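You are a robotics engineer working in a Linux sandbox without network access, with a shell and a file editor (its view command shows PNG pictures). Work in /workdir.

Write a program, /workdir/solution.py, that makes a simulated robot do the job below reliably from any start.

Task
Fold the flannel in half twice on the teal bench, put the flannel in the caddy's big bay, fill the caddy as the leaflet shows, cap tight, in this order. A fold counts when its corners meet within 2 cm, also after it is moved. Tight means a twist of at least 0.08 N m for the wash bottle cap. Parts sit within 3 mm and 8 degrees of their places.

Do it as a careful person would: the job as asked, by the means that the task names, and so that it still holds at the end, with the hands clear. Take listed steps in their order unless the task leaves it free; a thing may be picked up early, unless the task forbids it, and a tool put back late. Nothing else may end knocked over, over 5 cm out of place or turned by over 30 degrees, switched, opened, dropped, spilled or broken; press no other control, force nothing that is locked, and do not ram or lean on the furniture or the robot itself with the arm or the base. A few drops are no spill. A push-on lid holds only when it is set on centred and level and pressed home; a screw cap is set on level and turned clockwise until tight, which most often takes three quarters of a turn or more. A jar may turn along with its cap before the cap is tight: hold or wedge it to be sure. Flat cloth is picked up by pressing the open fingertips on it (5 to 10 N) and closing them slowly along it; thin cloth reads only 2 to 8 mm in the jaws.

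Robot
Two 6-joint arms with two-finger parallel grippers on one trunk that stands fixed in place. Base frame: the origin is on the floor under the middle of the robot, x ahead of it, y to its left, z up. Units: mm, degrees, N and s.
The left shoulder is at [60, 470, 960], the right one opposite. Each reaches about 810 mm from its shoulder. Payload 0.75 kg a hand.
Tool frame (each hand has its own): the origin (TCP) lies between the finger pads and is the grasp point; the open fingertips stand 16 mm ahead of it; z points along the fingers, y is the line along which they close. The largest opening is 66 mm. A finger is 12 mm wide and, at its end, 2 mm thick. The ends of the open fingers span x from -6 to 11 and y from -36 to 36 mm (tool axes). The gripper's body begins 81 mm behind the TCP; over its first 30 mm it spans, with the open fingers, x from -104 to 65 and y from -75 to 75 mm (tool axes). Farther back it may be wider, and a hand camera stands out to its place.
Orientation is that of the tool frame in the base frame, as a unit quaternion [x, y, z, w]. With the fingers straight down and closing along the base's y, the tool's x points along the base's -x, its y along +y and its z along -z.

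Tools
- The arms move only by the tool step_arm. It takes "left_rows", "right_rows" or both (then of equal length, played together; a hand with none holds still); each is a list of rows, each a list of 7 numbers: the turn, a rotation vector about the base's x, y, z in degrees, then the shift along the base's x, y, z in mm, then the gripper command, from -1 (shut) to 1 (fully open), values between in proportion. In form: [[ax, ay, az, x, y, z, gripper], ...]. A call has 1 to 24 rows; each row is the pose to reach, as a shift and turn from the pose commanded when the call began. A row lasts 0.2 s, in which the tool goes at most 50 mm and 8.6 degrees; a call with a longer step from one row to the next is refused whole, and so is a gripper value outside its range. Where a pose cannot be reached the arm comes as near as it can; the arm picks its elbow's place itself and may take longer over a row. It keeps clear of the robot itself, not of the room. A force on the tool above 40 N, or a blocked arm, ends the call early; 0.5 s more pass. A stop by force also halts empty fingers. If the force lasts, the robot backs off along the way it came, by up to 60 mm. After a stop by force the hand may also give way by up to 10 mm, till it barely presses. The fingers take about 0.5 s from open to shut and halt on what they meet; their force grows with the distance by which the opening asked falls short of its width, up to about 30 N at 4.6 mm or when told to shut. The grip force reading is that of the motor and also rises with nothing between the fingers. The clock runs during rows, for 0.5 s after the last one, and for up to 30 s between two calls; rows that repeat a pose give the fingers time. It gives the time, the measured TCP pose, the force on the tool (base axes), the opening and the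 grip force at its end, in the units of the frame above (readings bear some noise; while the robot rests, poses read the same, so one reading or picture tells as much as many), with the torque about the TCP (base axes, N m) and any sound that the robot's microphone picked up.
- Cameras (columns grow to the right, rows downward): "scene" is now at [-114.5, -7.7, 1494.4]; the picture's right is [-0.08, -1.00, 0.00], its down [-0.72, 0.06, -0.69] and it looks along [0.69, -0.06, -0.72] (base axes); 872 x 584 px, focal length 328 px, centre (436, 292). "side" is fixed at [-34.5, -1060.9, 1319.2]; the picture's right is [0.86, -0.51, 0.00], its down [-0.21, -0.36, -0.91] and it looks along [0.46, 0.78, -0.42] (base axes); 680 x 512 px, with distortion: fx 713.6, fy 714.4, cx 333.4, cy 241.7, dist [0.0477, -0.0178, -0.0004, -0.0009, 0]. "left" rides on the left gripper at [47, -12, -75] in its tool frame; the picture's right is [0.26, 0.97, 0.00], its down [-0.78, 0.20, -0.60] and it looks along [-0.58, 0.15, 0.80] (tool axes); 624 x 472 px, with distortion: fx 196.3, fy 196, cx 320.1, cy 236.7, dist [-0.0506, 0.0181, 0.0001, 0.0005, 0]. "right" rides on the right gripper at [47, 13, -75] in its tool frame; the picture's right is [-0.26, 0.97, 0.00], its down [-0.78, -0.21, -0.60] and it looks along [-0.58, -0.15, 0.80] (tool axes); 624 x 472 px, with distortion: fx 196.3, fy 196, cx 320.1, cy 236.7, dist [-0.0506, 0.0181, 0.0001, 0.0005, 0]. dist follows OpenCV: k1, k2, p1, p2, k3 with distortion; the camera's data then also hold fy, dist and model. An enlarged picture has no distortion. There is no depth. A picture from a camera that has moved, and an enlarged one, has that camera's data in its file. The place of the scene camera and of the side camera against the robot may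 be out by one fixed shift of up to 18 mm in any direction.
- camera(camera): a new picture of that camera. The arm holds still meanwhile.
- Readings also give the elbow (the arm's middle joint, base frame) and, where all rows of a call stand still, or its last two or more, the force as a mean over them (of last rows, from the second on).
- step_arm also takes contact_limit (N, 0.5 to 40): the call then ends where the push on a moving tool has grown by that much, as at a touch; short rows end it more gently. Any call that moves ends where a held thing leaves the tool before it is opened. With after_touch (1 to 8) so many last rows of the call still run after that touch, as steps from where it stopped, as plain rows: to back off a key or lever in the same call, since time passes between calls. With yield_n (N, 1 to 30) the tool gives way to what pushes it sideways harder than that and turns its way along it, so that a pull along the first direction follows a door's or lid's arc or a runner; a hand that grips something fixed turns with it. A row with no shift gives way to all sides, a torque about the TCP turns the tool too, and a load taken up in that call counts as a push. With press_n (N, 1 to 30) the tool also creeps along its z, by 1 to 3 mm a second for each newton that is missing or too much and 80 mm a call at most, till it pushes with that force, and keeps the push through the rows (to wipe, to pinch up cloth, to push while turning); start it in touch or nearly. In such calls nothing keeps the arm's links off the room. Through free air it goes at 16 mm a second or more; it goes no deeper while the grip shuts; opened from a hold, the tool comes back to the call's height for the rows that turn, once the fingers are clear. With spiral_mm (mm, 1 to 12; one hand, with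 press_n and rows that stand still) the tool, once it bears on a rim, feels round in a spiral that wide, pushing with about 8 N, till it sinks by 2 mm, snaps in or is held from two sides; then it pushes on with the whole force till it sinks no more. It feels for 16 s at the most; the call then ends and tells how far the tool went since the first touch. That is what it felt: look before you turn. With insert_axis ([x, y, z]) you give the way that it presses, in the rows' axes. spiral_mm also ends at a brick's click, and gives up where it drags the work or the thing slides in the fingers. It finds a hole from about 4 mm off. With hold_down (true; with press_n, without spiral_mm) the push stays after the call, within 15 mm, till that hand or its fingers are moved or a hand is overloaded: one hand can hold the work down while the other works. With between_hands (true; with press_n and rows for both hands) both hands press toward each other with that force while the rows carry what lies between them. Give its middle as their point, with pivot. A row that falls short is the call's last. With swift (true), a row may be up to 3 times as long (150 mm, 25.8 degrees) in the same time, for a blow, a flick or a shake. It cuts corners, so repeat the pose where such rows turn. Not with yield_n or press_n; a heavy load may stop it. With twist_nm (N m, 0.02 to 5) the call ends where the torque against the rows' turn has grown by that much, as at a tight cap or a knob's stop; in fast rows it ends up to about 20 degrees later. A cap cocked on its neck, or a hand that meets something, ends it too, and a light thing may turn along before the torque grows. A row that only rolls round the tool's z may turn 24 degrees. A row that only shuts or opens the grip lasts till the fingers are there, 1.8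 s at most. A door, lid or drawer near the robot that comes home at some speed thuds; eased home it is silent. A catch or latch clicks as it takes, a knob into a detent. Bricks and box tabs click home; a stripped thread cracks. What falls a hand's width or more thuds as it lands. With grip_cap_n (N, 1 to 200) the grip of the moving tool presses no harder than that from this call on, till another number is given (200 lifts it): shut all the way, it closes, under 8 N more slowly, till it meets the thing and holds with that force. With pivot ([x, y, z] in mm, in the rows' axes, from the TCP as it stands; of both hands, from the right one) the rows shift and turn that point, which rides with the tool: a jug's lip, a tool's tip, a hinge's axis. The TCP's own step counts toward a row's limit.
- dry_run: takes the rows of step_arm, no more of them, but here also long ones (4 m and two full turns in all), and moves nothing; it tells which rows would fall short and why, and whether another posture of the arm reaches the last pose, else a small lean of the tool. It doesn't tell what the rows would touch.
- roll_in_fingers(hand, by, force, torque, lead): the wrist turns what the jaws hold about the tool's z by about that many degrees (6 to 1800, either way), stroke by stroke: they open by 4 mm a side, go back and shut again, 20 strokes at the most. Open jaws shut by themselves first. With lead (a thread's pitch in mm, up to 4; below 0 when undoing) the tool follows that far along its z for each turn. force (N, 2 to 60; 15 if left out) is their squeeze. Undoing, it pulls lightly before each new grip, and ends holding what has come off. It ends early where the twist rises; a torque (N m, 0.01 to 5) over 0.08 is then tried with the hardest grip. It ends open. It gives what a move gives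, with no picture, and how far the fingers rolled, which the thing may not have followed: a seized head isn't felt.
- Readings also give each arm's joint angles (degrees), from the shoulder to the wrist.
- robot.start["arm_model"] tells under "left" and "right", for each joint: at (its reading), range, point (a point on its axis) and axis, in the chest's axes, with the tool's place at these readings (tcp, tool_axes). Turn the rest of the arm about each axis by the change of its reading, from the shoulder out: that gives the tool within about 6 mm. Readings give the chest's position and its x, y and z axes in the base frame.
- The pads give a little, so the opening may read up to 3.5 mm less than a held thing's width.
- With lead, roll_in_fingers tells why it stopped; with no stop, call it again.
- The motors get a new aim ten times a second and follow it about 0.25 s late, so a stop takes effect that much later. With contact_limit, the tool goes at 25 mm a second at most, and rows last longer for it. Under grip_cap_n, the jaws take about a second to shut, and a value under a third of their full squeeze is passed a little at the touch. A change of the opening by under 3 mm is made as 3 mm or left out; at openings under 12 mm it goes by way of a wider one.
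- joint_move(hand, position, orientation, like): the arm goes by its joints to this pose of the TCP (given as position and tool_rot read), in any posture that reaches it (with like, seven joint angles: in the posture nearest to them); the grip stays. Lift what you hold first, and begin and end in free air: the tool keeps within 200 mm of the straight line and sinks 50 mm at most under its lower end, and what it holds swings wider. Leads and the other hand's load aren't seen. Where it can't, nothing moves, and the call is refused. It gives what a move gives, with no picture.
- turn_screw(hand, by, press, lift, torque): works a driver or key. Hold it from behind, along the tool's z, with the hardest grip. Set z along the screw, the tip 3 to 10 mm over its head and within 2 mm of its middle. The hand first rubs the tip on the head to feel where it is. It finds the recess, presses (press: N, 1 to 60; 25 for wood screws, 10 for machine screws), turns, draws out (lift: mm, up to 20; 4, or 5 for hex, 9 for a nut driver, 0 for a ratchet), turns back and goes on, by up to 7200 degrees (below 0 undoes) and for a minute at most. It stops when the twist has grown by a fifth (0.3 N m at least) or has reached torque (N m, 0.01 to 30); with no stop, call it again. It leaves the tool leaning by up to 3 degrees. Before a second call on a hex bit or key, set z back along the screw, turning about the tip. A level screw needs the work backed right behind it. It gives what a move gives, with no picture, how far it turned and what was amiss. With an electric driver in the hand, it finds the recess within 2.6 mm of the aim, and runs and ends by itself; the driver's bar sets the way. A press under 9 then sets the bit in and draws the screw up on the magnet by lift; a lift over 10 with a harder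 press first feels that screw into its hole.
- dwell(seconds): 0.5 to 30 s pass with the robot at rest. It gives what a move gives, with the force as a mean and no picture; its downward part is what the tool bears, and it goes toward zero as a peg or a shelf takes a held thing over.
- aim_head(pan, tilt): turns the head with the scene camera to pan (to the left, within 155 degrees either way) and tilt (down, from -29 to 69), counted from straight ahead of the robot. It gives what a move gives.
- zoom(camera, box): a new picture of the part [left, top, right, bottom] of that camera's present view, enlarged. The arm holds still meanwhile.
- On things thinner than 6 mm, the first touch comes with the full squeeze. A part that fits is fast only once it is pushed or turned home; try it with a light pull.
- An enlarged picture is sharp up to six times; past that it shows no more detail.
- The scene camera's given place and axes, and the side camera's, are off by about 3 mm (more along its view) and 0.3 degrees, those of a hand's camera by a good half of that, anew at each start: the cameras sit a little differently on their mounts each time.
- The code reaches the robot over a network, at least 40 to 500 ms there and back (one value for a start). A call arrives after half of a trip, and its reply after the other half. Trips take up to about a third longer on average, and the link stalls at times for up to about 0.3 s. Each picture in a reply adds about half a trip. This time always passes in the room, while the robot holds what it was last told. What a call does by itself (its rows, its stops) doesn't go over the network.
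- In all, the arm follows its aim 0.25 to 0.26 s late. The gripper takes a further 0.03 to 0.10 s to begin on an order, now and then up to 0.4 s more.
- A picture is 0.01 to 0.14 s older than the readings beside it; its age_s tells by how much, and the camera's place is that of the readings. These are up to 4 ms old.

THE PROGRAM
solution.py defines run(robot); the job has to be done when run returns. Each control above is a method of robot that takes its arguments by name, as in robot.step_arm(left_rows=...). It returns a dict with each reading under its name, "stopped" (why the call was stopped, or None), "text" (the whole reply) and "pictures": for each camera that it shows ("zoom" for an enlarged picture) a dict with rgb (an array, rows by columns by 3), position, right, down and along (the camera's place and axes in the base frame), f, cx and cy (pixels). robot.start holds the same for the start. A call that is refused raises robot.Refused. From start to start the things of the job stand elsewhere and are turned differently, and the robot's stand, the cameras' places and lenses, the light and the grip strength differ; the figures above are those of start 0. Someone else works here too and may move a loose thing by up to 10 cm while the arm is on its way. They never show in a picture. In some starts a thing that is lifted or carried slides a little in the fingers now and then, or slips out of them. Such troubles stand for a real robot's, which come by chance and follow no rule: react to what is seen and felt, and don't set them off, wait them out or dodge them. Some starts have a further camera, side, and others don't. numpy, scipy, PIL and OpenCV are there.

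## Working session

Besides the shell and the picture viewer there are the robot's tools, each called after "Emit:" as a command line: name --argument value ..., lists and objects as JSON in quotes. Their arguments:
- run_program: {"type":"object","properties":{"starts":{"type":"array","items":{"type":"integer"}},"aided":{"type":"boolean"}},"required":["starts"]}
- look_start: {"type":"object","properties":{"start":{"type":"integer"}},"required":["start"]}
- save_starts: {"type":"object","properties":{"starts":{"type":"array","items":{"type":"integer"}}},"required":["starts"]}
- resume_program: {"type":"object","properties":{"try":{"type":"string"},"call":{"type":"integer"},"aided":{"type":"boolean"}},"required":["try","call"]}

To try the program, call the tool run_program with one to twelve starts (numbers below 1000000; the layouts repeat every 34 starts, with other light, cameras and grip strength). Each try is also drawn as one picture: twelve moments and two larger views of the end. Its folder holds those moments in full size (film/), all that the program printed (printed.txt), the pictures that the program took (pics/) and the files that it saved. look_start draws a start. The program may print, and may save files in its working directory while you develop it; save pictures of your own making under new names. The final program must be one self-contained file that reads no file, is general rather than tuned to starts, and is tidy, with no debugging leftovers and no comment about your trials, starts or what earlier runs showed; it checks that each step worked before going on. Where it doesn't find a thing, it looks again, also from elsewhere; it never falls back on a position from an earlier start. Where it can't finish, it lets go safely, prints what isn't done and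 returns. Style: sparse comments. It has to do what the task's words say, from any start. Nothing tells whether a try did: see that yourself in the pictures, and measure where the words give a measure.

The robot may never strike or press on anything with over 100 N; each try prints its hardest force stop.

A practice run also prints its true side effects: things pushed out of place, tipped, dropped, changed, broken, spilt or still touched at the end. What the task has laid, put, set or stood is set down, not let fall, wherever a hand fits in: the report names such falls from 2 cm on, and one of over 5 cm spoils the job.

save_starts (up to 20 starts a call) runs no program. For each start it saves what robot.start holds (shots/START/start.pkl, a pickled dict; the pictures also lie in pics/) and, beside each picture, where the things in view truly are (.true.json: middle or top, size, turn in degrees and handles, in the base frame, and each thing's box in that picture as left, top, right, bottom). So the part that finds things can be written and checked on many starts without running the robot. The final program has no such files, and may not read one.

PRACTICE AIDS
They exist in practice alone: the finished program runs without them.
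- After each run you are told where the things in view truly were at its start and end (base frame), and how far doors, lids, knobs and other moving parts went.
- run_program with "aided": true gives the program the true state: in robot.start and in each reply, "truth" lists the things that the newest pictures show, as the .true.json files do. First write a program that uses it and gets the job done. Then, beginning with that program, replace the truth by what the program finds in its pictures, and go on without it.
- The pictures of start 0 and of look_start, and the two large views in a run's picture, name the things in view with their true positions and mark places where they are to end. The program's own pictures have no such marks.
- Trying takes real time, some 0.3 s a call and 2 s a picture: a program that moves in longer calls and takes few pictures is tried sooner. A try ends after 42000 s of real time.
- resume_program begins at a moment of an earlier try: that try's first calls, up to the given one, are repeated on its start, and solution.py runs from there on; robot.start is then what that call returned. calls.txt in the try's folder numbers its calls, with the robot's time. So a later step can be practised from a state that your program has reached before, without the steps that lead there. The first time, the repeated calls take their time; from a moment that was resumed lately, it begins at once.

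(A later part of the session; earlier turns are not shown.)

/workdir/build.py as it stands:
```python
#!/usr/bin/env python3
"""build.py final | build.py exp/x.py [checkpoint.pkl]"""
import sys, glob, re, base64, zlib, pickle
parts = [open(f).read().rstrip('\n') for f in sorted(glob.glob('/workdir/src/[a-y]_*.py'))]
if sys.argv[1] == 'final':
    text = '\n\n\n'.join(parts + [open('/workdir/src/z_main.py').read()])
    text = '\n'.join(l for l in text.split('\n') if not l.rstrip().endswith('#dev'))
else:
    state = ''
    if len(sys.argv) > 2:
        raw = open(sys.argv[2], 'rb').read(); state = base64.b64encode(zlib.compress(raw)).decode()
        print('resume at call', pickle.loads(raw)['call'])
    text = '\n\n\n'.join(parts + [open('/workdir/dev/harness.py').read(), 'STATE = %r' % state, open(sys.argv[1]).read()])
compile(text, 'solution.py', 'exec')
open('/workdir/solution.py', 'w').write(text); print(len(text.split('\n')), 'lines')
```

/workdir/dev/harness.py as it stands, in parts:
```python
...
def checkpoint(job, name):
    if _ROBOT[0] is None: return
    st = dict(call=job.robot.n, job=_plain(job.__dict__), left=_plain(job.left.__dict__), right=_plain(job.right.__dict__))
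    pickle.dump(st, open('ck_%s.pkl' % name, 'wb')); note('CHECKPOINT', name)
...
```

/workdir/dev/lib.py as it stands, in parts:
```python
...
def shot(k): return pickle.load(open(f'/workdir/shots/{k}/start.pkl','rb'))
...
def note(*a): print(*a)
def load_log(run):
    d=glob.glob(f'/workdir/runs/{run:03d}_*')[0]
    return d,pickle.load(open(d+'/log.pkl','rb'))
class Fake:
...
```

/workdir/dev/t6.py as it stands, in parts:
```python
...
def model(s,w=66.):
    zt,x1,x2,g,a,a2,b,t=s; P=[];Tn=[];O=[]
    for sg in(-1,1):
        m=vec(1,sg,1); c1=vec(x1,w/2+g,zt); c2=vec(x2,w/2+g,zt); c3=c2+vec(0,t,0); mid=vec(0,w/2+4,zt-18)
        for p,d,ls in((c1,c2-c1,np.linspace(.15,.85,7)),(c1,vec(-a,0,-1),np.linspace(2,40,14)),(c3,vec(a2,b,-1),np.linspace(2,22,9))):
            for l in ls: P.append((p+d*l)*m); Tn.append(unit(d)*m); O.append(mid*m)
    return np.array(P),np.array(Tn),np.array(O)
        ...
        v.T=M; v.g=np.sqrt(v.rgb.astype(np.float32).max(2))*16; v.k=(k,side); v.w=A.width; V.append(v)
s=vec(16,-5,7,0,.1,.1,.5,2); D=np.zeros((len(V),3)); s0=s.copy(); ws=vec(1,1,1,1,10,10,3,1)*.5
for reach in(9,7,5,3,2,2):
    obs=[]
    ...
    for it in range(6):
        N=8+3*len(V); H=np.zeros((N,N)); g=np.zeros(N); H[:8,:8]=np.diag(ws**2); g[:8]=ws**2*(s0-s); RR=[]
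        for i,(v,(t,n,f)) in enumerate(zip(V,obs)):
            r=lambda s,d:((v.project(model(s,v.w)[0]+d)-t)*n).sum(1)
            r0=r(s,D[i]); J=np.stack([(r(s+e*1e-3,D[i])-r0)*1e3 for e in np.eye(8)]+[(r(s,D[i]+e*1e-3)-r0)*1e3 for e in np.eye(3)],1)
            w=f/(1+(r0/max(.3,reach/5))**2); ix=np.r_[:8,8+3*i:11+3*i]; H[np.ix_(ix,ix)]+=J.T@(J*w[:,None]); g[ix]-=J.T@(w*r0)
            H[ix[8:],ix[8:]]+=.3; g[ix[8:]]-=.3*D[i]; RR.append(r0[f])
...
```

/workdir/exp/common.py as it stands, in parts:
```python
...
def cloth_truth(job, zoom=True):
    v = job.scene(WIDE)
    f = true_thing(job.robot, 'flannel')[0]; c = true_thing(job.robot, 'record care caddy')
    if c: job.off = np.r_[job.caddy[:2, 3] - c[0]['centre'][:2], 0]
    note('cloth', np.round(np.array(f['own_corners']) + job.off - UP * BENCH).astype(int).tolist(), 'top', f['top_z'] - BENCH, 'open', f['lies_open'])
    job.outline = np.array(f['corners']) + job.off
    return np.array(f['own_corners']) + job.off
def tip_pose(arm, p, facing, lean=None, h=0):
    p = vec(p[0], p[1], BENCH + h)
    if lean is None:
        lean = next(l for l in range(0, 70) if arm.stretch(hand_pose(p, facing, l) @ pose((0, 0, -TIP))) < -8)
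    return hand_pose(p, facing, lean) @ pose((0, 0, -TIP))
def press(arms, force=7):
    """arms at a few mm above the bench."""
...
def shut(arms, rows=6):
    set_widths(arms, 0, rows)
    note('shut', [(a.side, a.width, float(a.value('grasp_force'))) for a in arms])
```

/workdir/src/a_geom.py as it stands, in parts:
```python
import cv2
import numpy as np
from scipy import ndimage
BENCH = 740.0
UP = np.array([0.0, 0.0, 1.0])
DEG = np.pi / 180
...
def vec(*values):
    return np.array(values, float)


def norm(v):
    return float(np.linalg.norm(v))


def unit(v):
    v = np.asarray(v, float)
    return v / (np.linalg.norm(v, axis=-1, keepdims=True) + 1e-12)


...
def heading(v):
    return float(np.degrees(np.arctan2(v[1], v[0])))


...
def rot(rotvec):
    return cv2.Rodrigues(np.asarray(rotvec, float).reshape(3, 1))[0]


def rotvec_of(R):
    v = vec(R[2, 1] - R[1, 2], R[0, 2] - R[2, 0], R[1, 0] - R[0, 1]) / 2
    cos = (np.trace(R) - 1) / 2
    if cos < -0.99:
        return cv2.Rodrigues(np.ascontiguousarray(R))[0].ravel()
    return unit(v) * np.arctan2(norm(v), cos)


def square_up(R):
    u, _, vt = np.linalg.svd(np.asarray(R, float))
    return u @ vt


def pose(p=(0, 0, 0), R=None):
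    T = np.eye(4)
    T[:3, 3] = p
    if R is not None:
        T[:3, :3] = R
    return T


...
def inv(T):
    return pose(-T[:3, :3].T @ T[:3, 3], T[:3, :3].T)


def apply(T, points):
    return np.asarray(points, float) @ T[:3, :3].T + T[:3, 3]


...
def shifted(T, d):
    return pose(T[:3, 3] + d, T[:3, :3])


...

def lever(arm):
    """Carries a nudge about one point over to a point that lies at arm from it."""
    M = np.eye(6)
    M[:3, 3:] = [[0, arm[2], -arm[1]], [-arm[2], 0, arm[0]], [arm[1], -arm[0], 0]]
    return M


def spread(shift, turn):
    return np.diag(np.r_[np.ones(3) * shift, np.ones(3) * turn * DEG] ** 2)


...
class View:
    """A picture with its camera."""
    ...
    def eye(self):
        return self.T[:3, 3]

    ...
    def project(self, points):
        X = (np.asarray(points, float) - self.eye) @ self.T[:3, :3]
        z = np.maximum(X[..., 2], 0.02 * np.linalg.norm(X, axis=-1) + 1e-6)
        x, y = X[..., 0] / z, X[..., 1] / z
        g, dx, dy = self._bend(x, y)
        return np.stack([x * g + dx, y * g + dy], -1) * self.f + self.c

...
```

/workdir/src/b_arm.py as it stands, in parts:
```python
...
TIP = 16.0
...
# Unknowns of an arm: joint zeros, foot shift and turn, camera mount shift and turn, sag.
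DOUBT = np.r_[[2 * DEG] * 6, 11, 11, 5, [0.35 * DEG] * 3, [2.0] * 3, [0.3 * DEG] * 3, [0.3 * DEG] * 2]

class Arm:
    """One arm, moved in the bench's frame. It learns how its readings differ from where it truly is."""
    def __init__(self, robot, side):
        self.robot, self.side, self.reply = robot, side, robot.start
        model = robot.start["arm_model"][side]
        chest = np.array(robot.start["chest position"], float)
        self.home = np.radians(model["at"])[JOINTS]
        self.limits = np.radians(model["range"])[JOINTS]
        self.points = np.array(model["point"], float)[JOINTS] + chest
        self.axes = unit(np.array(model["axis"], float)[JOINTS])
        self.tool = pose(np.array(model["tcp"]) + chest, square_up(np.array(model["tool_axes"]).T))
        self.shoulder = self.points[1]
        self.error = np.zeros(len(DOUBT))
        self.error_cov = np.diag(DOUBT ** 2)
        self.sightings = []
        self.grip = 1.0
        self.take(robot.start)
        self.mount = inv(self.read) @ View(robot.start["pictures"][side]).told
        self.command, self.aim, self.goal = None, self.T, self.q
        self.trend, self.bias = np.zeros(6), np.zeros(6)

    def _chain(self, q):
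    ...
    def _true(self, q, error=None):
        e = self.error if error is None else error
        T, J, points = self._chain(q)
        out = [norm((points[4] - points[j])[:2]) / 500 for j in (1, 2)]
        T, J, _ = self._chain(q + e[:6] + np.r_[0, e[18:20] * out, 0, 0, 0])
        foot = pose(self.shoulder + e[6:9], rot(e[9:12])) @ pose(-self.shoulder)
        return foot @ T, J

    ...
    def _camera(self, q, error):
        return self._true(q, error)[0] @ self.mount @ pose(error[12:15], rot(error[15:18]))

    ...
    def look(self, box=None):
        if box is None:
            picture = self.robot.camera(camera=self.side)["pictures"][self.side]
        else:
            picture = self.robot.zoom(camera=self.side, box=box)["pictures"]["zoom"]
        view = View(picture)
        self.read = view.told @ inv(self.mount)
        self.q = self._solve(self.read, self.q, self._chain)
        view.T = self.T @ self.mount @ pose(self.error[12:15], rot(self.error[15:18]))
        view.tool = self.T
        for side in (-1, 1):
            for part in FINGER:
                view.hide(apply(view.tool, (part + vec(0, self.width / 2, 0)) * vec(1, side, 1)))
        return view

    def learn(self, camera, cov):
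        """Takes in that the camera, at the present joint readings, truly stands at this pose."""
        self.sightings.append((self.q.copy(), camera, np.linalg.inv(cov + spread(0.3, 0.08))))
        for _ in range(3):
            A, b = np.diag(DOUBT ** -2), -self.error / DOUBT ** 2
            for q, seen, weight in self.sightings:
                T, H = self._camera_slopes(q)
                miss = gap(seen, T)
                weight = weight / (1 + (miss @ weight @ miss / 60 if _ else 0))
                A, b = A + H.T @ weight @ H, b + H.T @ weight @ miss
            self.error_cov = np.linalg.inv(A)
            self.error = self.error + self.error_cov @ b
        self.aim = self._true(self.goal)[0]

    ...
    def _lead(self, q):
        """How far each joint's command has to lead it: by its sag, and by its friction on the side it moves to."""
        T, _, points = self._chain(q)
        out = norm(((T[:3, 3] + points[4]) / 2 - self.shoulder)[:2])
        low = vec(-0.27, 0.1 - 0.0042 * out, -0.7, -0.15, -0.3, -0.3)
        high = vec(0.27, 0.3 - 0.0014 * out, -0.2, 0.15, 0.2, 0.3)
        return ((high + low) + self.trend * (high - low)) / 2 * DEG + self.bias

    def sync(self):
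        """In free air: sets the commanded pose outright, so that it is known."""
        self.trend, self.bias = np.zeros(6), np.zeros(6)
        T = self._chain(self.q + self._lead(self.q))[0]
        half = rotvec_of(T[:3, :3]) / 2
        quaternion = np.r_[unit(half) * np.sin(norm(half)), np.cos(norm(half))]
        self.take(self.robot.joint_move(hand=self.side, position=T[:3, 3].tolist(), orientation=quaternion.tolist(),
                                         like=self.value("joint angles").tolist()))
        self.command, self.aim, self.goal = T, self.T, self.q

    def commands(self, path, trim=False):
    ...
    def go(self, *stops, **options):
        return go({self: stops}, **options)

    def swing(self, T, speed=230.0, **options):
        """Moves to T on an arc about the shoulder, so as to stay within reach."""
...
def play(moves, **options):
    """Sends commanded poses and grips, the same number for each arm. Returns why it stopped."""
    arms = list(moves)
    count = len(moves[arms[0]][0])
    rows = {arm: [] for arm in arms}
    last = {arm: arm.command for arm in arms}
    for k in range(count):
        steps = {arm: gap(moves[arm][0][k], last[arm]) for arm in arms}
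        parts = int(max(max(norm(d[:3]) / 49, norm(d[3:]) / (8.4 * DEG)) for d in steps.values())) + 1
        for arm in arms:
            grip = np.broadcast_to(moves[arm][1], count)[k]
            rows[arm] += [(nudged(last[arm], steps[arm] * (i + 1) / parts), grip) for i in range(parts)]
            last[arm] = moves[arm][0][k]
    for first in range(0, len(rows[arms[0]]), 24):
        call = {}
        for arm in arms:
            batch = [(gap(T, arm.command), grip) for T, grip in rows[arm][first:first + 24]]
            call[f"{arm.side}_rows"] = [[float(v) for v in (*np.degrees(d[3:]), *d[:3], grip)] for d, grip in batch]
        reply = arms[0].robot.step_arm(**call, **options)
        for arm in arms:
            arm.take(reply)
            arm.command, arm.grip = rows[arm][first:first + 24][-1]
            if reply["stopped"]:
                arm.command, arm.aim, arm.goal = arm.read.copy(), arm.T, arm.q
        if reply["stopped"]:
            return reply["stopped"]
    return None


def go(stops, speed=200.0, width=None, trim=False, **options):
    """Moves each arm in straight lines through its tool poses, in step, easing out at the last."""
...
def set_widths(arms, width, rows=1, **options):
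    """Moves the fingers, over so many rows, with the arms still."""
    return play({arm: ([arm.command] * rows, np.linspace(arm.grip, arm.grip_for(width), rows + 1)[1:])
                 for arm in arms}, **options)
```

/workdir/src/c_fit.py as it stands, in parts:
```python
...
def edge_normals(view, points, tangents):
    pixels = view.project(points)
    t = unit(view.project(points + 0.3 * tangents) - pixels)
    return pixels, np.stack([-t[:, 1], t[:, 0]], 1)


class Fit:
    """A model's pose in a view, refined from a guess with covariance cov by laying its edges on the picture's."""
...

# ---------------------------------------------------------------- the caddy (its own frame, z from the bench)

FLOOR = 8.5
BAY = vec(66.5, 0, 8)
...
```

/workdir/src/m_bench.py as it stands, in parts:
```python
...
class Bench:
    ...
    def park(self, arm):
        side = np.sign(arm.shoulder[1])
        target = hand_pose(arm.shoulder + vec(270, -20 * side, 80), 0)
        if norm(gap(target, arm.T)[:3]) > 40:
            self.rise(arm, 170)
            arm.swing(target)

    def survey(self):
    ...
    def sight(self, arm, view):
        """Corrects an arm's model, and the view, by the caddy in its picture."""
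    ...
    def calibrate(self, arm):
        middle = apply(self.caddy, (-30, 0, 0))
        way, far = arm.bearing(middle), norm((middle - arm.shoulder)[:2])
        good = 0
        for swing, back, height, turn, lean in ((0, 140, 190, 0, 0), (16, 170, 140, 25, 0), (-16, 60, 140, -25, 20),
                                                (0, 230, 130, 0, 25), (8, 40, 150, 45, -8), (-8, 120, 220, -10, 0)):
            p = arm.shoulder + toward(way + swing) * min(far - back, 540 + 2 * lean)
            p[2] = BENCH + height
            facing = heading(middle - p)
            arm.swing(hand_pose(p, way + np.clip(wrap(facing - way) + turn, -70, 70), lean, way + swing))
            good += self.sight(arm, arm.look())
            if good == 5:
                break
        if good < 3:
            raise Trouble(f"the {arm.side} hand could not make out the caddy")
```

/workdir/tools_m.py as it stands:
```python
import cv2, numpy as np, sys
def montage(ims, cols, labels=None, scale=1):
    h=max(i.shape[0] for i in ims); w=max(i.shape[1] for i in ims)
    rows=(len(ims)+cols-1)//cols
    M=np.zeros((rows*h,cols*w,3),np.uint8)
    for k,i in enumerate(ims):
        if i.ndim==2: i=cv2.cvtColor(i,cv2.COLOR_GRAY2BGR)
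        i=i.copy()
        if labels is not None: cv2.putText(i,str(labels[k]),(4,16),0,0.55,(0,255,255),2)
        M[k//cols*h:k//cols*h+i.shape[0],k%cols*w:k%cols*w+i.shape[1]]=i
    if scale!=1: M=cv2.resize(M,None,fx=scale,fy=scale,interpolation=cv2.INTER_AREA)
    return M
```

View /workdir/tmp/a.png

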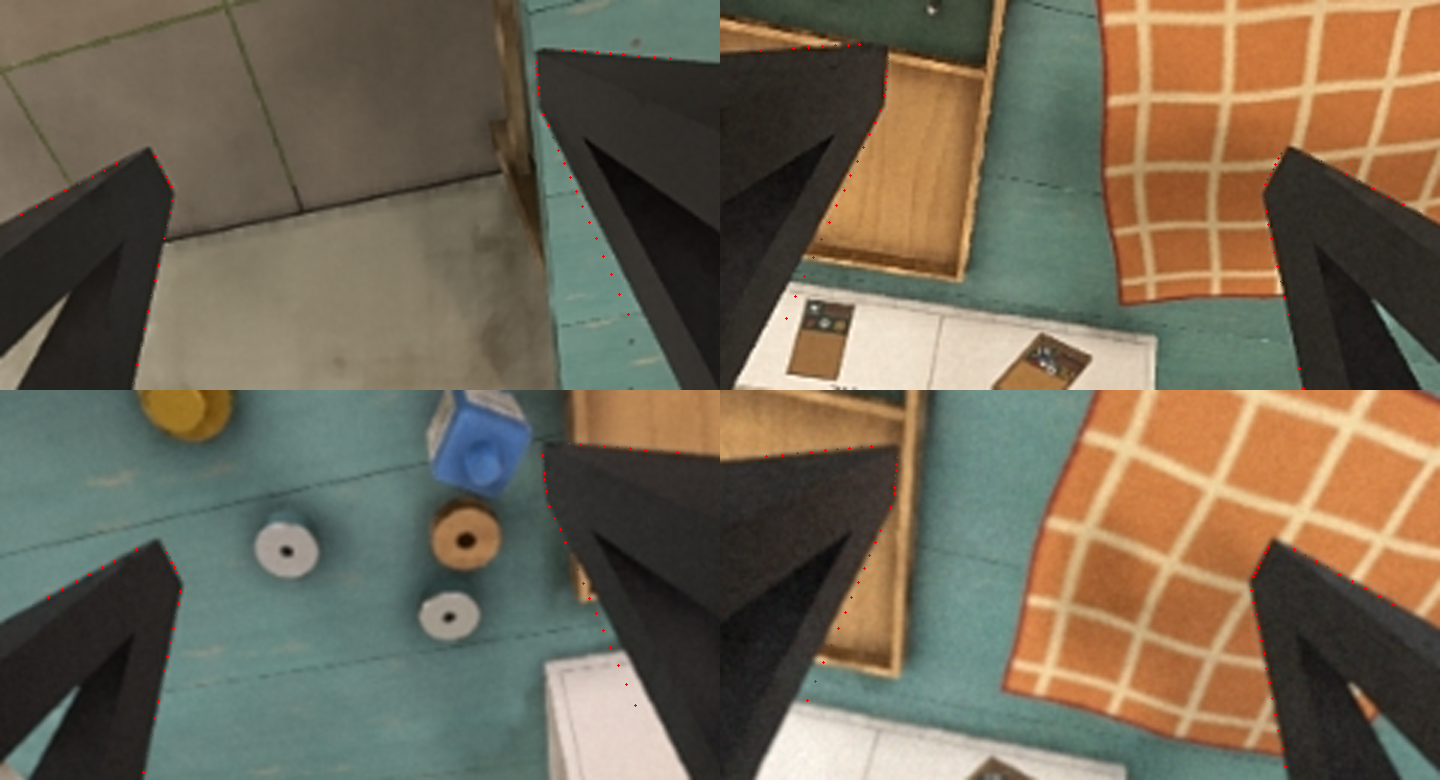

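```bash
cd /workdir/dev && sed -i 's/zt,x1,x2,g,a,a2,b,t=s;/zt,x1,x2,g,a,a2,b,t,b1=s;/; s/vec(-a,0,-1)/vec(-a,b1,-1)/; s/s=vec(16,-5,7,0,.1,.1,.5,2)/s=vec(16,-2,8,0,.15,.2,.4,2,.05)/; s/ws=vec(1,1,1,1,10,10,3,1)/ws=vec(1,1,1,1,10,10,3,1,3)/; s/N=8+3/N=9+3/; s/H\[:8,:8\]/H[:9,:9]/; s/g\[:8\]/g[:9]/; s/np.eye(8)/np.eye(9)/; s/ix=np.r_\[:8,8+3\*i:11+3\*i\]/ix=np.r_[:9,9+3*i:12+3*i]/; s/ix\[8:\]/ix[9:]/g; s/x\[:8\]/x[:9]/; s/x\[8:\]/x[9:]/; s/for reach in(9,7,5,3,2,2)/np.set_printoptions(precision=3)\nfor reach in(9,7,5,3,2,2,2)/' t6.py && python3 t6.py | cut -c1-250 && python3 - <<'E'
from lib import *
d,log=load_log(15)
M=[]
for n,name,kw,r in log:
    if name=='zoom' and kw['camera']=='right':
        if not M: print(r.keys(), r['text'][:600])
        v=View({**r['pictures']['zoom'],'rgb':np.zeros((4,4,3))})
        x,y,z,w=unit(np.array(last['right_tool_rot'])); R=rot(unit(vec(x,y,z))*2*np.arctan2(norm(vec(x,y,z)),w))
        m=inv(pose(last['right_position'],R))@v.told; M.append(m); print(m[:3,3],rotvec_of(m[:3,:3])/DEG, last['right_tool_rot'])
    if name=='step_arm': last=r
E
```

```text
9 [13.987 -0.392  8.484 -0.739  0.327  0.223  0.362  4.187  0.093] 0.1543888617488065 [ 0.026  0.188 -0.025] [1.348 1.067 1.766]
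7 [14.055 -0.384  8.65  -0.729  0.358  0.215  0.39   3.713  0.098] 0.11690018921341001 [ 0.028  0.184 -0.024] [1.417 1.093 1.691]
5 [14.093 -0.406  8.64  -0.711  0.358  0.215  0.39   3.653  0.098] 0.11056250133093376 [ 0.027  0.184 -0.023] [1.416 1.093 1.692]
3 [14.116 -0.418  8.643 -0.699  0.358  0.215  0.391  3.59   0.098] 0.10812396712414851 [ 0.027  0.183 -0.023] [1.413 1.093 1.68 ]
2 [14.152 -0.435  8.645 -0.684  0.358  0.215  0.393  3.525  0.098] 0.10502186457111692 [ 0.027  0.182 -0.023] [1.409 1.091 1.655]
2 [14.153 -0.436  8.642 -0.683  0.358  0.215  0.392  3.533  0.098] 0.10503440523832545 [ 0.027  0.182 -0.023] [1.409 1.091 1.655]
2 [14.154 -0.436  8.642 -0.683  0.358  0.215  0.392  3.531  0.098] 0.1051390311071526 [ 0.027  0.182 -0.023] [1.409 1.092 1.654]
[[-0.352 -0.995 -0.845]
 [-1.866  0.723  1.686]
 [ 0.884  0.47  -3.059]
 [-0.993  0.948  2.682]] [np.float64(1.0), np.float64(1.0), np.float64(0.98), np.float64(1.0), np.float64(1.0), np.float64(0.98), np.float64(1.0), np.float64(1.0), np.float64(0.98), np.float64(1.0), np.float64(0.96), np.float64(0.98), np.float64(0.98
[[ 1.8   -0.207 -0.948]
 [-0.207  1.259  0.137]
 [-0.948  0.137  2.073]]
dict_keys(['stopped', 'text', '2.53 times; it has an f, cx and cy of its own', 'truth', 'pictures']) 2.53 times; it has an f, cx and cy of its own
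[ 46.97  12.6  -75.99] [-25.64 -33.32 100.85] [-0.672, 0.737, 0.066, 0.039]
[ 47.34  12.03 -75.69] [-25.87 -33.46 100.79] [-0.676, 0.733, 0.06, 0.043]
[ 47.23  12.1  -75.6 ] [-25.79 -33.5  100.74] [-0.671, 0.739, 0.047, 0.028]
[ 47.17  12.36 -75.72] [-25.89 -33.63 100.65] [-0.671, 0.739, 0.048, 0.033]
[ 47.52  12.09 -75.66] [-25.85 -33.5  100.77] [-0.679, 0.732, 0.054, 0.034]
[ 47.27  12.   -75.48] [-25.77 -33.43 100.7 ] [-0.685, 0.726, 0.049, 0.029]
[ 47.33  12.15 -75.53] [-25.79 -33.5  100.82] [-0.689, 0.723, 0.044, 0.023]
[ 46.99  12.11 -75.48] [-25.78 -33.46 100.75] [-0.687, 0.724, 0.051, 0.029]
```

```bash
cd /workdir && python3 - <<'E'
s=open('src/c_fit.py').read()
s=s.replace('''

# ---------------------------------------------------------------- the caddy''','''

def fit_fingers(view, mount, width):
    """The camera's true place on the hand, from the outline of the open fingertips; None if they don't show."""
    heel, toe = vec(-0.44, width / 2 - 0.68, 14.15), vec(8.64, width / 2 - 0.68, 14.15)
    lines = [(heel, toe - heel, np.linspace(0.15, 0.85, 7)), (heel, vec(-0.358, 0.098, -1), np.linspace(2, 40, 14)),
             (toe + vec(0, 3.53, 0), vec(0.215, 0.392, -1), np.linspace(2, 22, 9))]
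    local, tangents, cores = np.array([np.array([start + way * k, unit(way), (0, width / 2 + 4, -4)]) * (1, side, 1)
                                       for side in (-1, 1) for start, way, steps in lines
                                       for k in steps]).transpose(1, 0, 2)

    def edges(view, T):
        pixels, normals = edge_normals(view, apply(T, local), tangents)
        outward = np.sign(((pixels - view.project(apply(T, cores))) * normals).sum(1))
        return local, pixels, normals * outward[:, None]

    view = copy.copy(view)
    view.T = mount
    grey = 16 * np.sqrt(view.rgb.max(2).astype(np.float32))
    M = lever(-mount[:3, 3])
    fit = Fit(view, np.eye(4), M @ spread(2.0, 0.2) @ M.T, [(edges, grey, reach, 3) for reach in (9, 7, 5, 3, 2)])
    return inv(fit.T) @ mount if fit.share > 0.8 else None


# ---------------------------------------------------------------- the caddy''')
open('src/c_fit.py','w').write(s)
s=open('src/a_geom.py').read()
s=s.replace("import cv2\n","import copy\n\nimport cv2\n")
s=s.replace('''def lever(arm):''','''def mean_pose(poses):
    mean = np.mean(poses, 0)
    return pose(mean[:3, 3], square_up(mean[:3, :3]))


def lever(arm):''')
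open('src/a_geom.py','w').write(s)
s=open('src/b_arm.py').read()
s=s.replace("[2.0] * 3, [0.3 * DEG] * 3","[0.5] * 3, [0.25 * DEG] * 3")
s=s.replace('''        self.mount = inv(self.read) @ View(robot.start["pictures"][side]).told
''','''        view = View(robot.start["pictures"][side])
        self.mounts, self.lenses = [inv(self.read) @ view.told], []
        self.lens = self.mounts[0]
        self.find_fingers(view)
''')
s=s.replace("return self._true(q, error)[0] @ self.mount @ pose(","return self._true(q, error)[0] @ self.lens @ pose(")
s=s.replace('''        self.read = view.told @ inv(self.mount)
''','''        self.mounts = self.mounts[-30:] + [inv(self.read) @ view.told]
        self.read = view.told @ inv(mean_pose(self.mounts))
''')
s=s.replace("view.T = self.T @ self.mount @ pose(","view.T = self.T @ self.lens @ pose(")
s=s.replace('''    def learn(self, camera, cov):''','''    def find_fingers(self, view):
        lens = fit_fingers(view, mean_pose(self.mounts), self.width)
        if lens is not None:
            self.lenses.append(lens)
            self.lens = mean_pose(self.lenses)

    def learn(self, camera, cov):''')
s=s.replace('''                arm.command, arm.aim, arm.goal = arm.read.copy(), arm.T, arm.q
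''','''                arm.rest()
''')
s=s.replace('''    def sync(self):
        """In free air: sets the commanded pose outright, so that it is known."""
        self.trend, self.bias = np.zeros(6), np.zeros(6)
        T = self._chain(self.q + self._lead(self.q))[0]
''','''    def rest(self):
        """Takes the arm to be held just where it is, as it is after a stop."""
        self.trend, self.bias = np.zeros(6), np.zeros(6)
        self.command, self.aim, self.goal = self._chain(self.q + self._lead(self.q))[0], self.T, self.q

    def sync(self):
        """In free air: sets the commanded pose outright, so that it is known."""
        self.rest()
        T = self.command
''')
s=s.replace("        self.command, self.aim, self.goal = T, self.T, self.q\n","        self.aim, self.goal = self.T, self.q\n")
open('src/b_arm.py','w').write(s)
s=open('src/m_bench.py').read()
s=s.replace("            good += self.sight(arm, arm.look())\n","            view = arm.look()\n            arm.find_fingers(view)\n            good += self.sight(arm, view)\n")
open('src/m_bench.py','w').write(s)
E
cd dev && python3 - <<'E'
from lib import *
D=[];bad=0
for k in range(34):
    rb=Fake(); rb.start=shot(k)
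    for side in('right','left'):
        a=Arm(rb,side)
        if not a.lenses: bad+=1; continue
        D.append(apply(a.mounts[0]@inv(a.lens),(0,0,14))-(0,0,14))
D=np.array(D); print(bad,D.mean(0),D.std(0),D[18:22])
E
cd .. && cat > exp/cal.py <<'E'
def experiment(job):
    job.survey()
    for arm in (job.right, job.left):
        job.calibrate(arm); job.park(arm)
        note(arm.side, [(inv(arm.mounts[0]) @ l)[:3, 3] for l in arm.lenses], arm.error[12:15])
    checkpoint(job, 'cal')
E
./build.py exp/cal.py
```

```text
1 [ 0.01  0.18 -0.01] [1.56 1.22 1.63] [[-1.9   1.18  1.48]
 [ 0.47  0.68 -2.92]
 [-0.45  1.17  2.9 ]
 [ 0.56 -0.07  1.51]]
895 lines
```

Emit:
run_program --starts '[9,8,15]' --aided true

```text
start 9: the program ran to its end; ended at 55 s after 31 calls; force stops 0; side effects: none; picture: runs/016_start9/film.png
truly, at the start (base frame, mm): flannel middle [475.0, 216.0, 741.0], its own corners [[327.0, 381.0, 741.0], [310.0, 80.0, 741.0], [613.0, 57.0, 741.0], [630.0, 358.0, 743.0]], 100% lying open; teal bench top [570.0, 30.0, 740.0], turned -90.0 degrees; caddy's big bay top [501.0, -120.0, 748.0], turned -90.0 degrees; velvet record brush middle [295.0, -314.0, 758.0], turned -89.0 degrees; record wash bottle middle [475.0, -273.0, 780.0], turned -32.0 degrees; record weight middle [428.0, -413.0, 758.0], turned -83.0 degrees; spindle adapter middle [529.0, -392.0, 749.0], turned 111.0 degrees; spindle adapter middle [599.0, -304.0, 749.0], turned 91.0 degrees; stylus brush middle [384.0, -315.0, 760.0], turned -133.0 degrees; wash bottle cap middle [245.0, -268.0, 749.0], turned -85.0 degrees; brush stand middle [545.0, -285.0, 749.0], turned 180.0 degrees; record care caddy middle [435.0, -120.0, 761.0], turned -90.0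 degrees
truly, at the end (base frame, mm): flannel middle [475.0, 216.0, 741.0], its own corners [[327.0, 381.0, 741.0], [310.0, 80.0, 741.0], [613.0, 57.0, 741.0], [630.0, 358.0, 743.0]], 100% lying open; teal bench top [570.0, 30.0, 740.0], turned -90.0 degrees; caddy's big bay top [501.0, -120.0, 748.0], turned -90.0 degrees; velvet record brush middle [295.0, -314.0, 758.0], turned -89.0 degrees; record wash bottle middle [475.0, -273.0, 780.0], turned -32.0 degrees; record weight middle [428.0, -413.0, 758.0], turned -83.0 degrees; spindle adapter middle [529.0, -392.0, 749.0], turned 111.0 degrees; spindle adapter middle [599.0, -304.0, 749.0], turned 91.0 degrees; stylus brush middle [384.0, -315.0, 760.0], turned -133.0 degrees; wash bottle cap middle [245.0, -268.0, 749.0], turned -85.0 degrees; brush stand middle [545.0, -285.0, 749.0], turned 180.0 degrees; record care caddy middle [435.0, -120.0, 761.0], turned -90.0 degrees

start 8: the program ran to its end; ended at 49 s after 31 calls; force stops 0; side effects: none; picture: runs/016_start8/film.png
truly, at the start (base frame, mm): flannel middle [473.0, 139.0, 741.0], its own corners [[279.0, 246.0, 741.0], [364.0, -44.0, 741.0], [657.0, 36.0, 741.0], [572.0, 326.0, 743.0]], 100% lying open; teal bench top [620.0, -20.0, 740.0], turned -90.0 degrees; caddy's big bay top [551.0, -170.0, 748.0], turned -90.0 degrees; velvet record brush middle [380.0, -457.0, 758.0], turned 79.0 degrees; record wash bottle middle [300.0, -397.0, 780.0], turned 140.0 degrees; record weight middle [536.0, -434.0, 758.0], turned -77.0 degrees; spindle adapter middle [678.0, -541.0, 749.0], turned 123.0 degrees; spindle adapter middle [672.0, -350.0, 749.0], turned 26.0 degrees; stylus brush middle [502.0, -345.0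, 760.0], turned 83.0 degrees; wash bottle cap middle [505.0, -545.0, 749.0], turned -125.0 degrees; brush stand middle [595.0, -335.0, 749.0], turned -180.0 degrees; record care caddy middle [485.0, -170.0, 761.0], turned -90.0 degrees
truly, at the end (base frame, mm): flannel middle [473.0, 139.0, 741.0], its own corners [[279.0, 246.0, 741.0], [364.0, -44.0, 741.0], [657.0, 36.0, 741.0], [572.0, 326.0, 743.0]], 100% lying open; teal bench top [620.0, -20.0, 740.0], turned -90.0 degrees; caddy's big bay top [551.0, -170.0, 748.0], turned -90.0 degrees; velvet record brush middle [380.0, -457.0, 758.0], turned 79.0 degrees; record wash bottle middle [300.0, -397.0, 780.0], turned 140.0 degrees; record weight middle [536.0, -434.0, 758.0], turned -77.0 degrees; spindle adapter middle [678.0, -541.0, 749.0], turned 123.0 degrees; spindle adapter middle [672.0, -350.0, 749.0], turned 26.0 degrees; stylus brush middle [502.0, -345.0, 760.0], turned 83.0 degrees; wash bottle cap middle [505.0, -545.0, 749.0], turned -125.0 degrees; brush stand middle [595.0, -335.0, 749.0], turned -180.0 degrees; record care caddy middle [485.0, -170.0, 761.0], turned -90.0 degrees

start 15: the program ran to its end; ended at 50 s after 31 calls; force stops 0; side effects: none; picture: runs/016_start15/film.png
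truly, at the start (base frame, mm): flannel middle [414.0, 344.0, 741.0], its own corners [[254.0, 497.0, 741.0], [261.0, 195.0, 741.0], [565.0, 197.0, 741.0], [557.0, 499.0, 743.0]], 100% lying open; teal bench top [570.0, 130.0, 740.0], turned -90.0 degrees; caddy's big bay top [501.0, -20.0, 748.0], turned -90.0 degrees; velvet record brush middle [275.0, -199.0, 758.0], turned -90.0 degrees; record wash bottle middle [458.0, -365.0, 780.0], turned -154.0 degrees; record weight middle [426.0, -211.0, 758.0], turned -7.0 degrees; spindle adapter middle [407.0, -293.0, 749.0], turned -106.0 degrees; spindle adapter middle [500.0, -294.0, 749.0], turned 142.0 degrees; stylus brush middle [687.0, -267.0, 760.0], turned -93.0 degrees; wash bottle cap middle [323.0, -340.0, 749.0], turned 97.0 degrees; record care caddy middle [435.0, -20.0, 761.0], turned -90.0 degrees; brush stand middle [545.0, -185.0, 749.0], turned 180.0 degrees; leaflet middle [761.0, 34.0, 873.0], turned -85.0 degrees
truly, at the end (base frame, mm): flannel middle [414.0, 344.0, 741.0], its own corners [[254.0, 497.0, 741.0], [261.0, 195.0, 741.0], [565.0, 197.0, 741.0], [557.0, 499.0, 743.0]], 100% lying open; teal bench top [570.0, 130.0, 740.0], turned -90.0 degrees; caddy's big bay top [501.0, -20.0, 748.0], turned -90.0 degrees; velvet record brush middle [275.0, -199.0, 758.0], turned -90.0 degrees; record wash bottle middle [458.0, -365.0, 780.0], turned -154.0 degrees; record weight middle [426.0, -211.0, 758.0], turned -7.0 degrees; spindle adapter middle [407.0, -293.0, 749.0], turned -106.0 degrees; spindle adapter middle [500.0, -294.0, 749.0], turned 142.0 degrees; stylus brush middle [687.0, -267.0, 760.0], turned -93.0 degrees; wash bottle cap middle [323.0, -340.0, 749.0], turned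 97.0 degrees; brush stand middle [545.0, -185.0, 749.0], turned 180.0 degrees
```

```bash
cd /workdir && cat runs/016_start9/notes.txt | cut -c1-260 && cat > exp/c3.py <<'E'
exec(open('/workdir/exp/common.py').read())
def experiment(job):
    L, R = job.left, job.right
    for W, out, side, force, rows in ((36, 4, 9, 3, 3), (36, 4, 9, 8, 3), (44, 8, 9, 3, 3), (44, 8, 9, 8, 3), (36, 4, 9, 5, 1), (44, 14, 9, 5, 2), (44, -5, 9, 5, 3), (30, 3, 9, 2, 3), (36, 4, 9, 14, 3)):
        note('TRIAL', W, out, side, force, rows)
        A, D, C, B = cloth_truth(job)
        u = unit((B + C - A - D) * vec(1, 1, 0)); v = np.cross(UP, u); yaw = heading(u)
        c = W / 2 - out
        TL = tip_pose(L, A + u * c - v * side, yaw - 90, h=6); TR = tip_pose(R, D + u * c + v * side, yaw + 90, h=6)
        if L.aim[2, 3] > BENCH + 150:
            L.swing(shifted(TL, UP * 50), width=W); R.swing(shifted(TR, UP * 50), width=W)
        go({L: [shifted(TL, UP * 20), TL], R: [shifted(TR, UP * 20), TR]}, speed=80, width=W)
        press([L, R], force); shut([L, R], rows)
        if L.reply['stopped']: shut([L, R], 1)
        if go({L: [shifted(TL, UP * 35)], R: [shifted(TR, UP * 35)]}, speed=60):
            L.sync(); R.sync()
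        A, D, C, B = cloth_truth(job)
        note('  LIFTED', L.width, R.width, A - apply(L.T, (0, 0, TIP)), D - apply(R.T, (0, 0, TIP)))
        go({L: [shifted(TL, UP * 2 + u * 12)], R: [shifted(TR, UP * 2 + u * 12)]}, speed=60)
        set_widths([L, R], 20)
        go({L: [shifted(TL, UP * 0 - u * 15), shifted(TL, UP * 40 - u * 15)], R: [shifted(TR, UP * 0 - u * 15), shifted(TR, UP * 40 - u * 15)]}, speed=80)
    cloth_truth(job)
E
./build.py exp/c3.py runs/016_start9/ck_cal.pkl
```

```text
[7 9s] survey 0.75 0.96 915 [ 433.35 -127.01  752.51] [-0.26  0.16 -0.  ]
[9 14s] sight right 0.79 324 [-0.54 -4.47 -5.03 -1.55 -1.55  1.32]
[11 17s] sight right 0.86 611 [-1.64  1.   -1.66  0.16 -0.15 -0.03]
[13 20s] sight right 0.79 405 [-0.2   2.6  -0.67  0.03  0.11  0.24]
[15 23s] sight right 0.65 294 [ 0.11  0.08 -0.85 -0.   -0.07  0.  ]
[17 26s] sight right 0.94 709 [-0.28  0.13  0.05 -0.04 -0.04 -0.02]
[19 32s] right [array([ 0.83, -1.27,  0.04]), array([ 0.81, -1.19, -0.09]), array([ 0.83, -1.14,  0.03]), array([ 0.84, -1.22,  0.1 ]), array([ 0.84, -1.18,  0.06]), array([ 0.81, -1.14, -0.04])] [-0.01 -0.08  0.01]
[21 36s] sight left 0.82 419 [-4.63 -7.94 -2.95 -3.05  0.75 -1.55]
[23 39s] sight left 0.74 170 [-1.53  2.99 -0.96 -0.17  0.25  0.06]
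[25 43s] sight left 0.81 448 [ 1.26  0.17 -0.97 -0.02  0.01  0.15]
[27 46s] sight left 0.63 244 [-0.77  0.95 -0.48 -0.04 -0.11  0.1 ]
[29 49s] sight left 0.79 481 [-0.07  0.28  0.04  0.03  0.1  -0.03]
[31 55s] left [array([-0.64, -0.8 , -2.47]), array([-0.73, -0.59, -2.62]), array([-0.74, -0.66, -2.38]), array([-0.68, -0.65, -2.53]), array([-0.74, -0.59, -2.48]), array([-0.74, -0.62, -2.41])] [ 0.02 -0.03  0.04]
[31 55s] CHECKPOINT cal
[31 55s] END wall 44.97 cpu 4.55
resume at call 31
911 lines
```

Emit:
resume_program --try "016_start9" --call 31 --aided true

```text
start 9: the program ran to its end; ended at 230 s after 96 calls; force stops 0; side effects: none; picture: runs/017_start9/film.png
truly, at the start (base frame, mm): flannel middle [475.0, 216.0, 741.0], its own corners [[327.0, 381.0, 741.0], [310.0, 80.0, 741.0], [613.0, 57.0, 741.0], [630.0, 358.0, 743.0]], 100% lying open; teal bench top [570.0, 30.0, 740.0], turned -90.0 degrees; caddy's big bay top [501.0, -120.0, 748.0], turned -90.0 degrees; velvet record brush middle [295.0, -314.0, 758.0], turned -89.0 degrees; record wash bottle middle [475.0, -273.0, 780.0], turned -32.0 degrees; record weight middle [428.0, -413.0, 758.0], turned -83.0 degrees; spindle adapter middle [529.0, -392.0, 749.0], turned 111.0 degrees; spindle adapter middle [599.0, -304.0, 749.0], turned 91.0 degrees; stylus brush middle [384.0, -315.0, 760.0], turned -133.0 degrees; wash bottle cap middle [245.0, -268.0, 749.0], turned -85.0 degrees; brush stand middle [545.0, -285.0, 749.0], turned 180.0 degrees; record care caddy middle [435.0, -120.0, 761.0], turned -90.0 degrees
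truly, at the end (base frame, mm): flannel middle [371.0, 222.0, 744.0], its own corners [[379.0, 368.0, 741.0], [227.0, 109.0, 741.0], [482.0, 57.0, 741.0], [506.0, 358.0, 743.0]], 79% lying open; teal bench top [570.0, 30.0, 740.0], turned -90.0 degrees; caddy's big bay top [501.0, -120.0, 748.0], turned -90.0 degrees; velvet record brush middle [295.0, -314.0, 758.0], turned -89.0 degrees; record wash bottle middle [475.0, -273.0, 780.0], turned -32.0 degrees; record weight middle [428.0, -413.0, 758.0], turned -83.0 degrees; spindle adapter middle [529.0, -392.0, 749.0], turned 111.0 degrees; spindle adapter middle [599.0, -304.0, 749.0], turned 91.0 degrees; stylus brush middle [384.0, -315.0, 760.0], turned -133.0 degrees; wash bottle cap middle [245.0, -268.0, 749.0], turned -85.0 degrees; record care caddy middle [435.0, -120.0, 761.0], turned -90.0 degrees
```

```bash
cd /workdir && cut -c1-150 runs/017_start9/notes.txt | grep -v 'CHECK' | sed 's/\[[0-9]* [0-9]*s\] //'
```

```text
TRIAL 36 4 9 3 3
cloth [[325, 374, 1], [308, 73, 1], [611, 50, 1], [628, 351, 3]] top 4.00 open 1.00
press [('left', '-1.4 0.8 1.4 f 0.1'), ('right', '-3.9 3.3 3.8 f 1.8')]
press [('left', '-2.5 0.8 1.1 f 1.8'), ('right', '-4.0 3.3 0.2 f 2.7')]
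press [('left', '-2.6 0.8 0.1 f 2.5'), ('right', '-4.1 3.3 0.1 f 5.2')]
shut [('left', 2.5, 4.9), ('right', 2.9, 2.8)]
cloth [[339, 373, 44], [320, 72, 45], [583, 53, 1], [597, 356, 3]] top 59.00 open 0.94
  LIFTED 2.50 2.90 [ 0.81 10.31  3.82] [-1.47 -7.8   5.08]
TRIAL 36 4 9 8 3
cloth [[312, 373, 3], [295, 76, 4], [583, 53, 1], [597, 356, 3]] top 18.00 open 1.00
press [('left', '-2.1 2.0 2.1 f 0.5'), ('right', '-4.2 8.7 4.2 f 4.5')]
press [('left', '-2.8 2.0 0.7 f 5.0'), ('right', '-4.4 8.7 0.2 f 6.4')]
press [('left', '-2.8 2.0 0.0 f 7.7'), ('right', '-4.6 8.7 0.2 f 8.7')]
shut [('left', 7.6, 14.5), ('right', 4.0, 6.6)]
cloth [[323, 370, 55], [308, 75, 47], [567, 68, 1], [568, 371, 3]] top 65.00 open 0.91
  LIFTED 7.40 2.70 [-1.37  7.33 14.88] [-1.28 -8.4   6.11]
TRIAL 44 8 9 3 3
cloth [[322, 369, 1], [283, 80, 4], [566, 68, 1], [568, 371, 3]] top 20.00 open 0.96
press [('left', '-0.9 0.8 0.9 f 3.0'), ('right', '-3.9 3.3 3.9 f 2.5')]
press [('left', '-1.3 0.8 0.4 f 2.9'), ('right', '-3.9 3.3 -0.0 f 4.2')]
shut [('left', 2.0, 23.5), ('right', 1.8, 22.8)]
cloth [[340, 365, 1], [297, 80, 54], [546, 77, 1], [535, 380, 3]] top 68.00 open 0.85
  LIFTED 2.00 1.80 [  5.01   5.49 -38.87] [-0.33 -6.72 15.08]
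TRIAL 44 8 9 8 3
cloth [[347, 367, 1], [261, 83, 1], [546, 77, 1], [534, 380, 3]] top 28.00 open 0.89
press [('left', '-1.0 2.5 1.0 f 7.3'), ('right', '-3.9 8.6 4.0 f 3.0')]
press [('left', '-1.1 2.5 0.1 f 10.0'), ('right', '-4.2 8.6 0.3 f 6.7')]
shut [('left', 0.0, 18.1), ('right', 9.0, 23.5)]
cloth [[340, 359, 2], [275, 81, 46], [526, 54, 1], [543, 356, 3]] top 60.00 open 0.91
  LIFTED 0.00 8.80 [-19.87   1.34 -38.2 ] [ 0.25 -9.82  5.97]
TRIAL 36 4 9 5 1
cloth [[339, 360, 2], [248, 79, 2], [526, 54, 1], [543, 356, 3]] top 18.00 open 0.94
press [('left', '-1.5 1.5 1.5 f 0.0'), ('right', '-4.5 5.2 4.5 f -0.1')]
press [('left', '-1.8 1.5 0.3 f 4.9'), ('right', '-4.7 5.2 0.3 f 3.1')]
shut [('left', 0.0, 8.4), ('right', 9.4, 23.4)]
cloth [[338, 353, 2], [261, 75, 47], [512, 40, 1], [542, 341, 3]] top 61.00 open 0.90
  LIFTED 0.00 9.40 [-13.55   3.23 -38.57] [ -1.35 -10.39   6.93]
TRIAL 44 14 9 5 2
cloth [[338, 353, 3], [238, 75, 1], [512, 40, 1], [542, 341, 3]] top 18.00 open 0.92
press [('left', '-1.4 1.5 1.4 f 2.6'), ('right', '-4.1 5.1 4.1 f 2.9')]
press [('left', '-1.6 1.5 0.1 f 6.7'), ('right', '-5.1 5.1 1.0 f 4.0')]
shut [('left', 0.0, 18.1), ('right', 9.0, 22.6)]
cloth [[338, 345, 3], [246, 73, 45], [493, 24, 1], [540, 323, 3]] top 59.00 open 0.90
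  LIFTED 0.00 8.50 [ -5.99   1.78 -37.17] [-0.37 -8.52  6.05]
TRIAL 44 -5 9 5 3
cloth [[337, 345, 4], [222, 74, 1], [494, 24, 1], [540, 323, 3]] top 18.00 open 0.92
press [('left', '-1.6 1.6 1.6 f 2.3'), ('right', '-4.4 5.0 4.4 f 2.2')]
press [('left', '-1.9 1.6 0.3 f 5.5'), ('right', '-4.6 5.0 0.2 f 4.5')]
shut [('left', 5.0, 3.0), ('right', 0.0, 18.5)]
cloth [[356, 347, 4], [217, 85, 1], [479, 35, 1], [514, 335, 2]] top 56.00 open 0.85
  LIFTED 2.30 0.00 [ -5.47  14.61 -36.18] [-32.64   6.54 -39.58]
TRIAL 30 3 9 2 3
cloth [[355, 352, 1], [216, 86, 1], [478, 31, 1], [522, 331, 3]] top 25.00 open 0.86
press [('left', '-0.5 0.7 0.5 f -0.4'), ('right', '-2.8 2.1 2.8 f 0.5')]
press [('left', '-1.3 0.7 0.8 f -1.0'), ('right', '-2.9 2.1 0.1 f 6.6')]
press [('left', '-1.9 0.7 0.5 f 2.3'), ('right', '-2.8 2.1 -0.1 f 4.1')]
shut [('left', 2.3, 14.4), ('right', 0.0, 17.7)]
cloth [[371, 354, 4], [222, 93, 1], [481, 43, 1], [502, 344, 3]] top 70.00 open 0.81
  LIFTED 2.30 0.00 [  6.59  12.67 -36.13] [ -7.25   2.55 -37.61]
TRIAL 36 4 9 14 3
cloth [[364, 357, 1], [218, 94, 1], [480, 42, 1], [503, 344, 3]] top 36.00 open 0.82
press [('left', '-1.9 4.8 1.9 f 3.4'), ('right', '-2.1 14.8 2.1 f 2.8')]
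press [('left', '-1.9 4.8 0.0 f 9.7'), ('right', '-2.3 14.8 0.2 f 3.3')]
shut [('left', 7.4, 16.0), ('right', 0.0, 16.6)]
cloth [[379, 359, 4], [225, 101, 1], [480, 50, 1], [504, 352, 3]] top 73.00 open 0.78
  LIFTED 7.20 0.00 [  3.27  12.42 -38.11] [ -8.78   4.35 -47.13]
cloth [[377, 361, 1], [225, 102, 1], [480, 50, 1], [504, 351, 3]] top 33.00 open 0.79
END wall 370.03 cpu 1.72
```

```bash
cd /workdir && python3 - <<'E'
import glob,cv2,os
from tools_m import montage
fs=sorted(glob.glob('runs/017_start9/pics/*zoom.png'),key=lambda f:int(os.path.basename(f).split('_')[0]))[1:10]
cv2.imwrite('tmp/a.png',montage([cv2.imread(f)[120:500,60:600] for f in fs],3,[os.path.basename(f) for f in fs],0.8))
E
```

```text
(no output)
```

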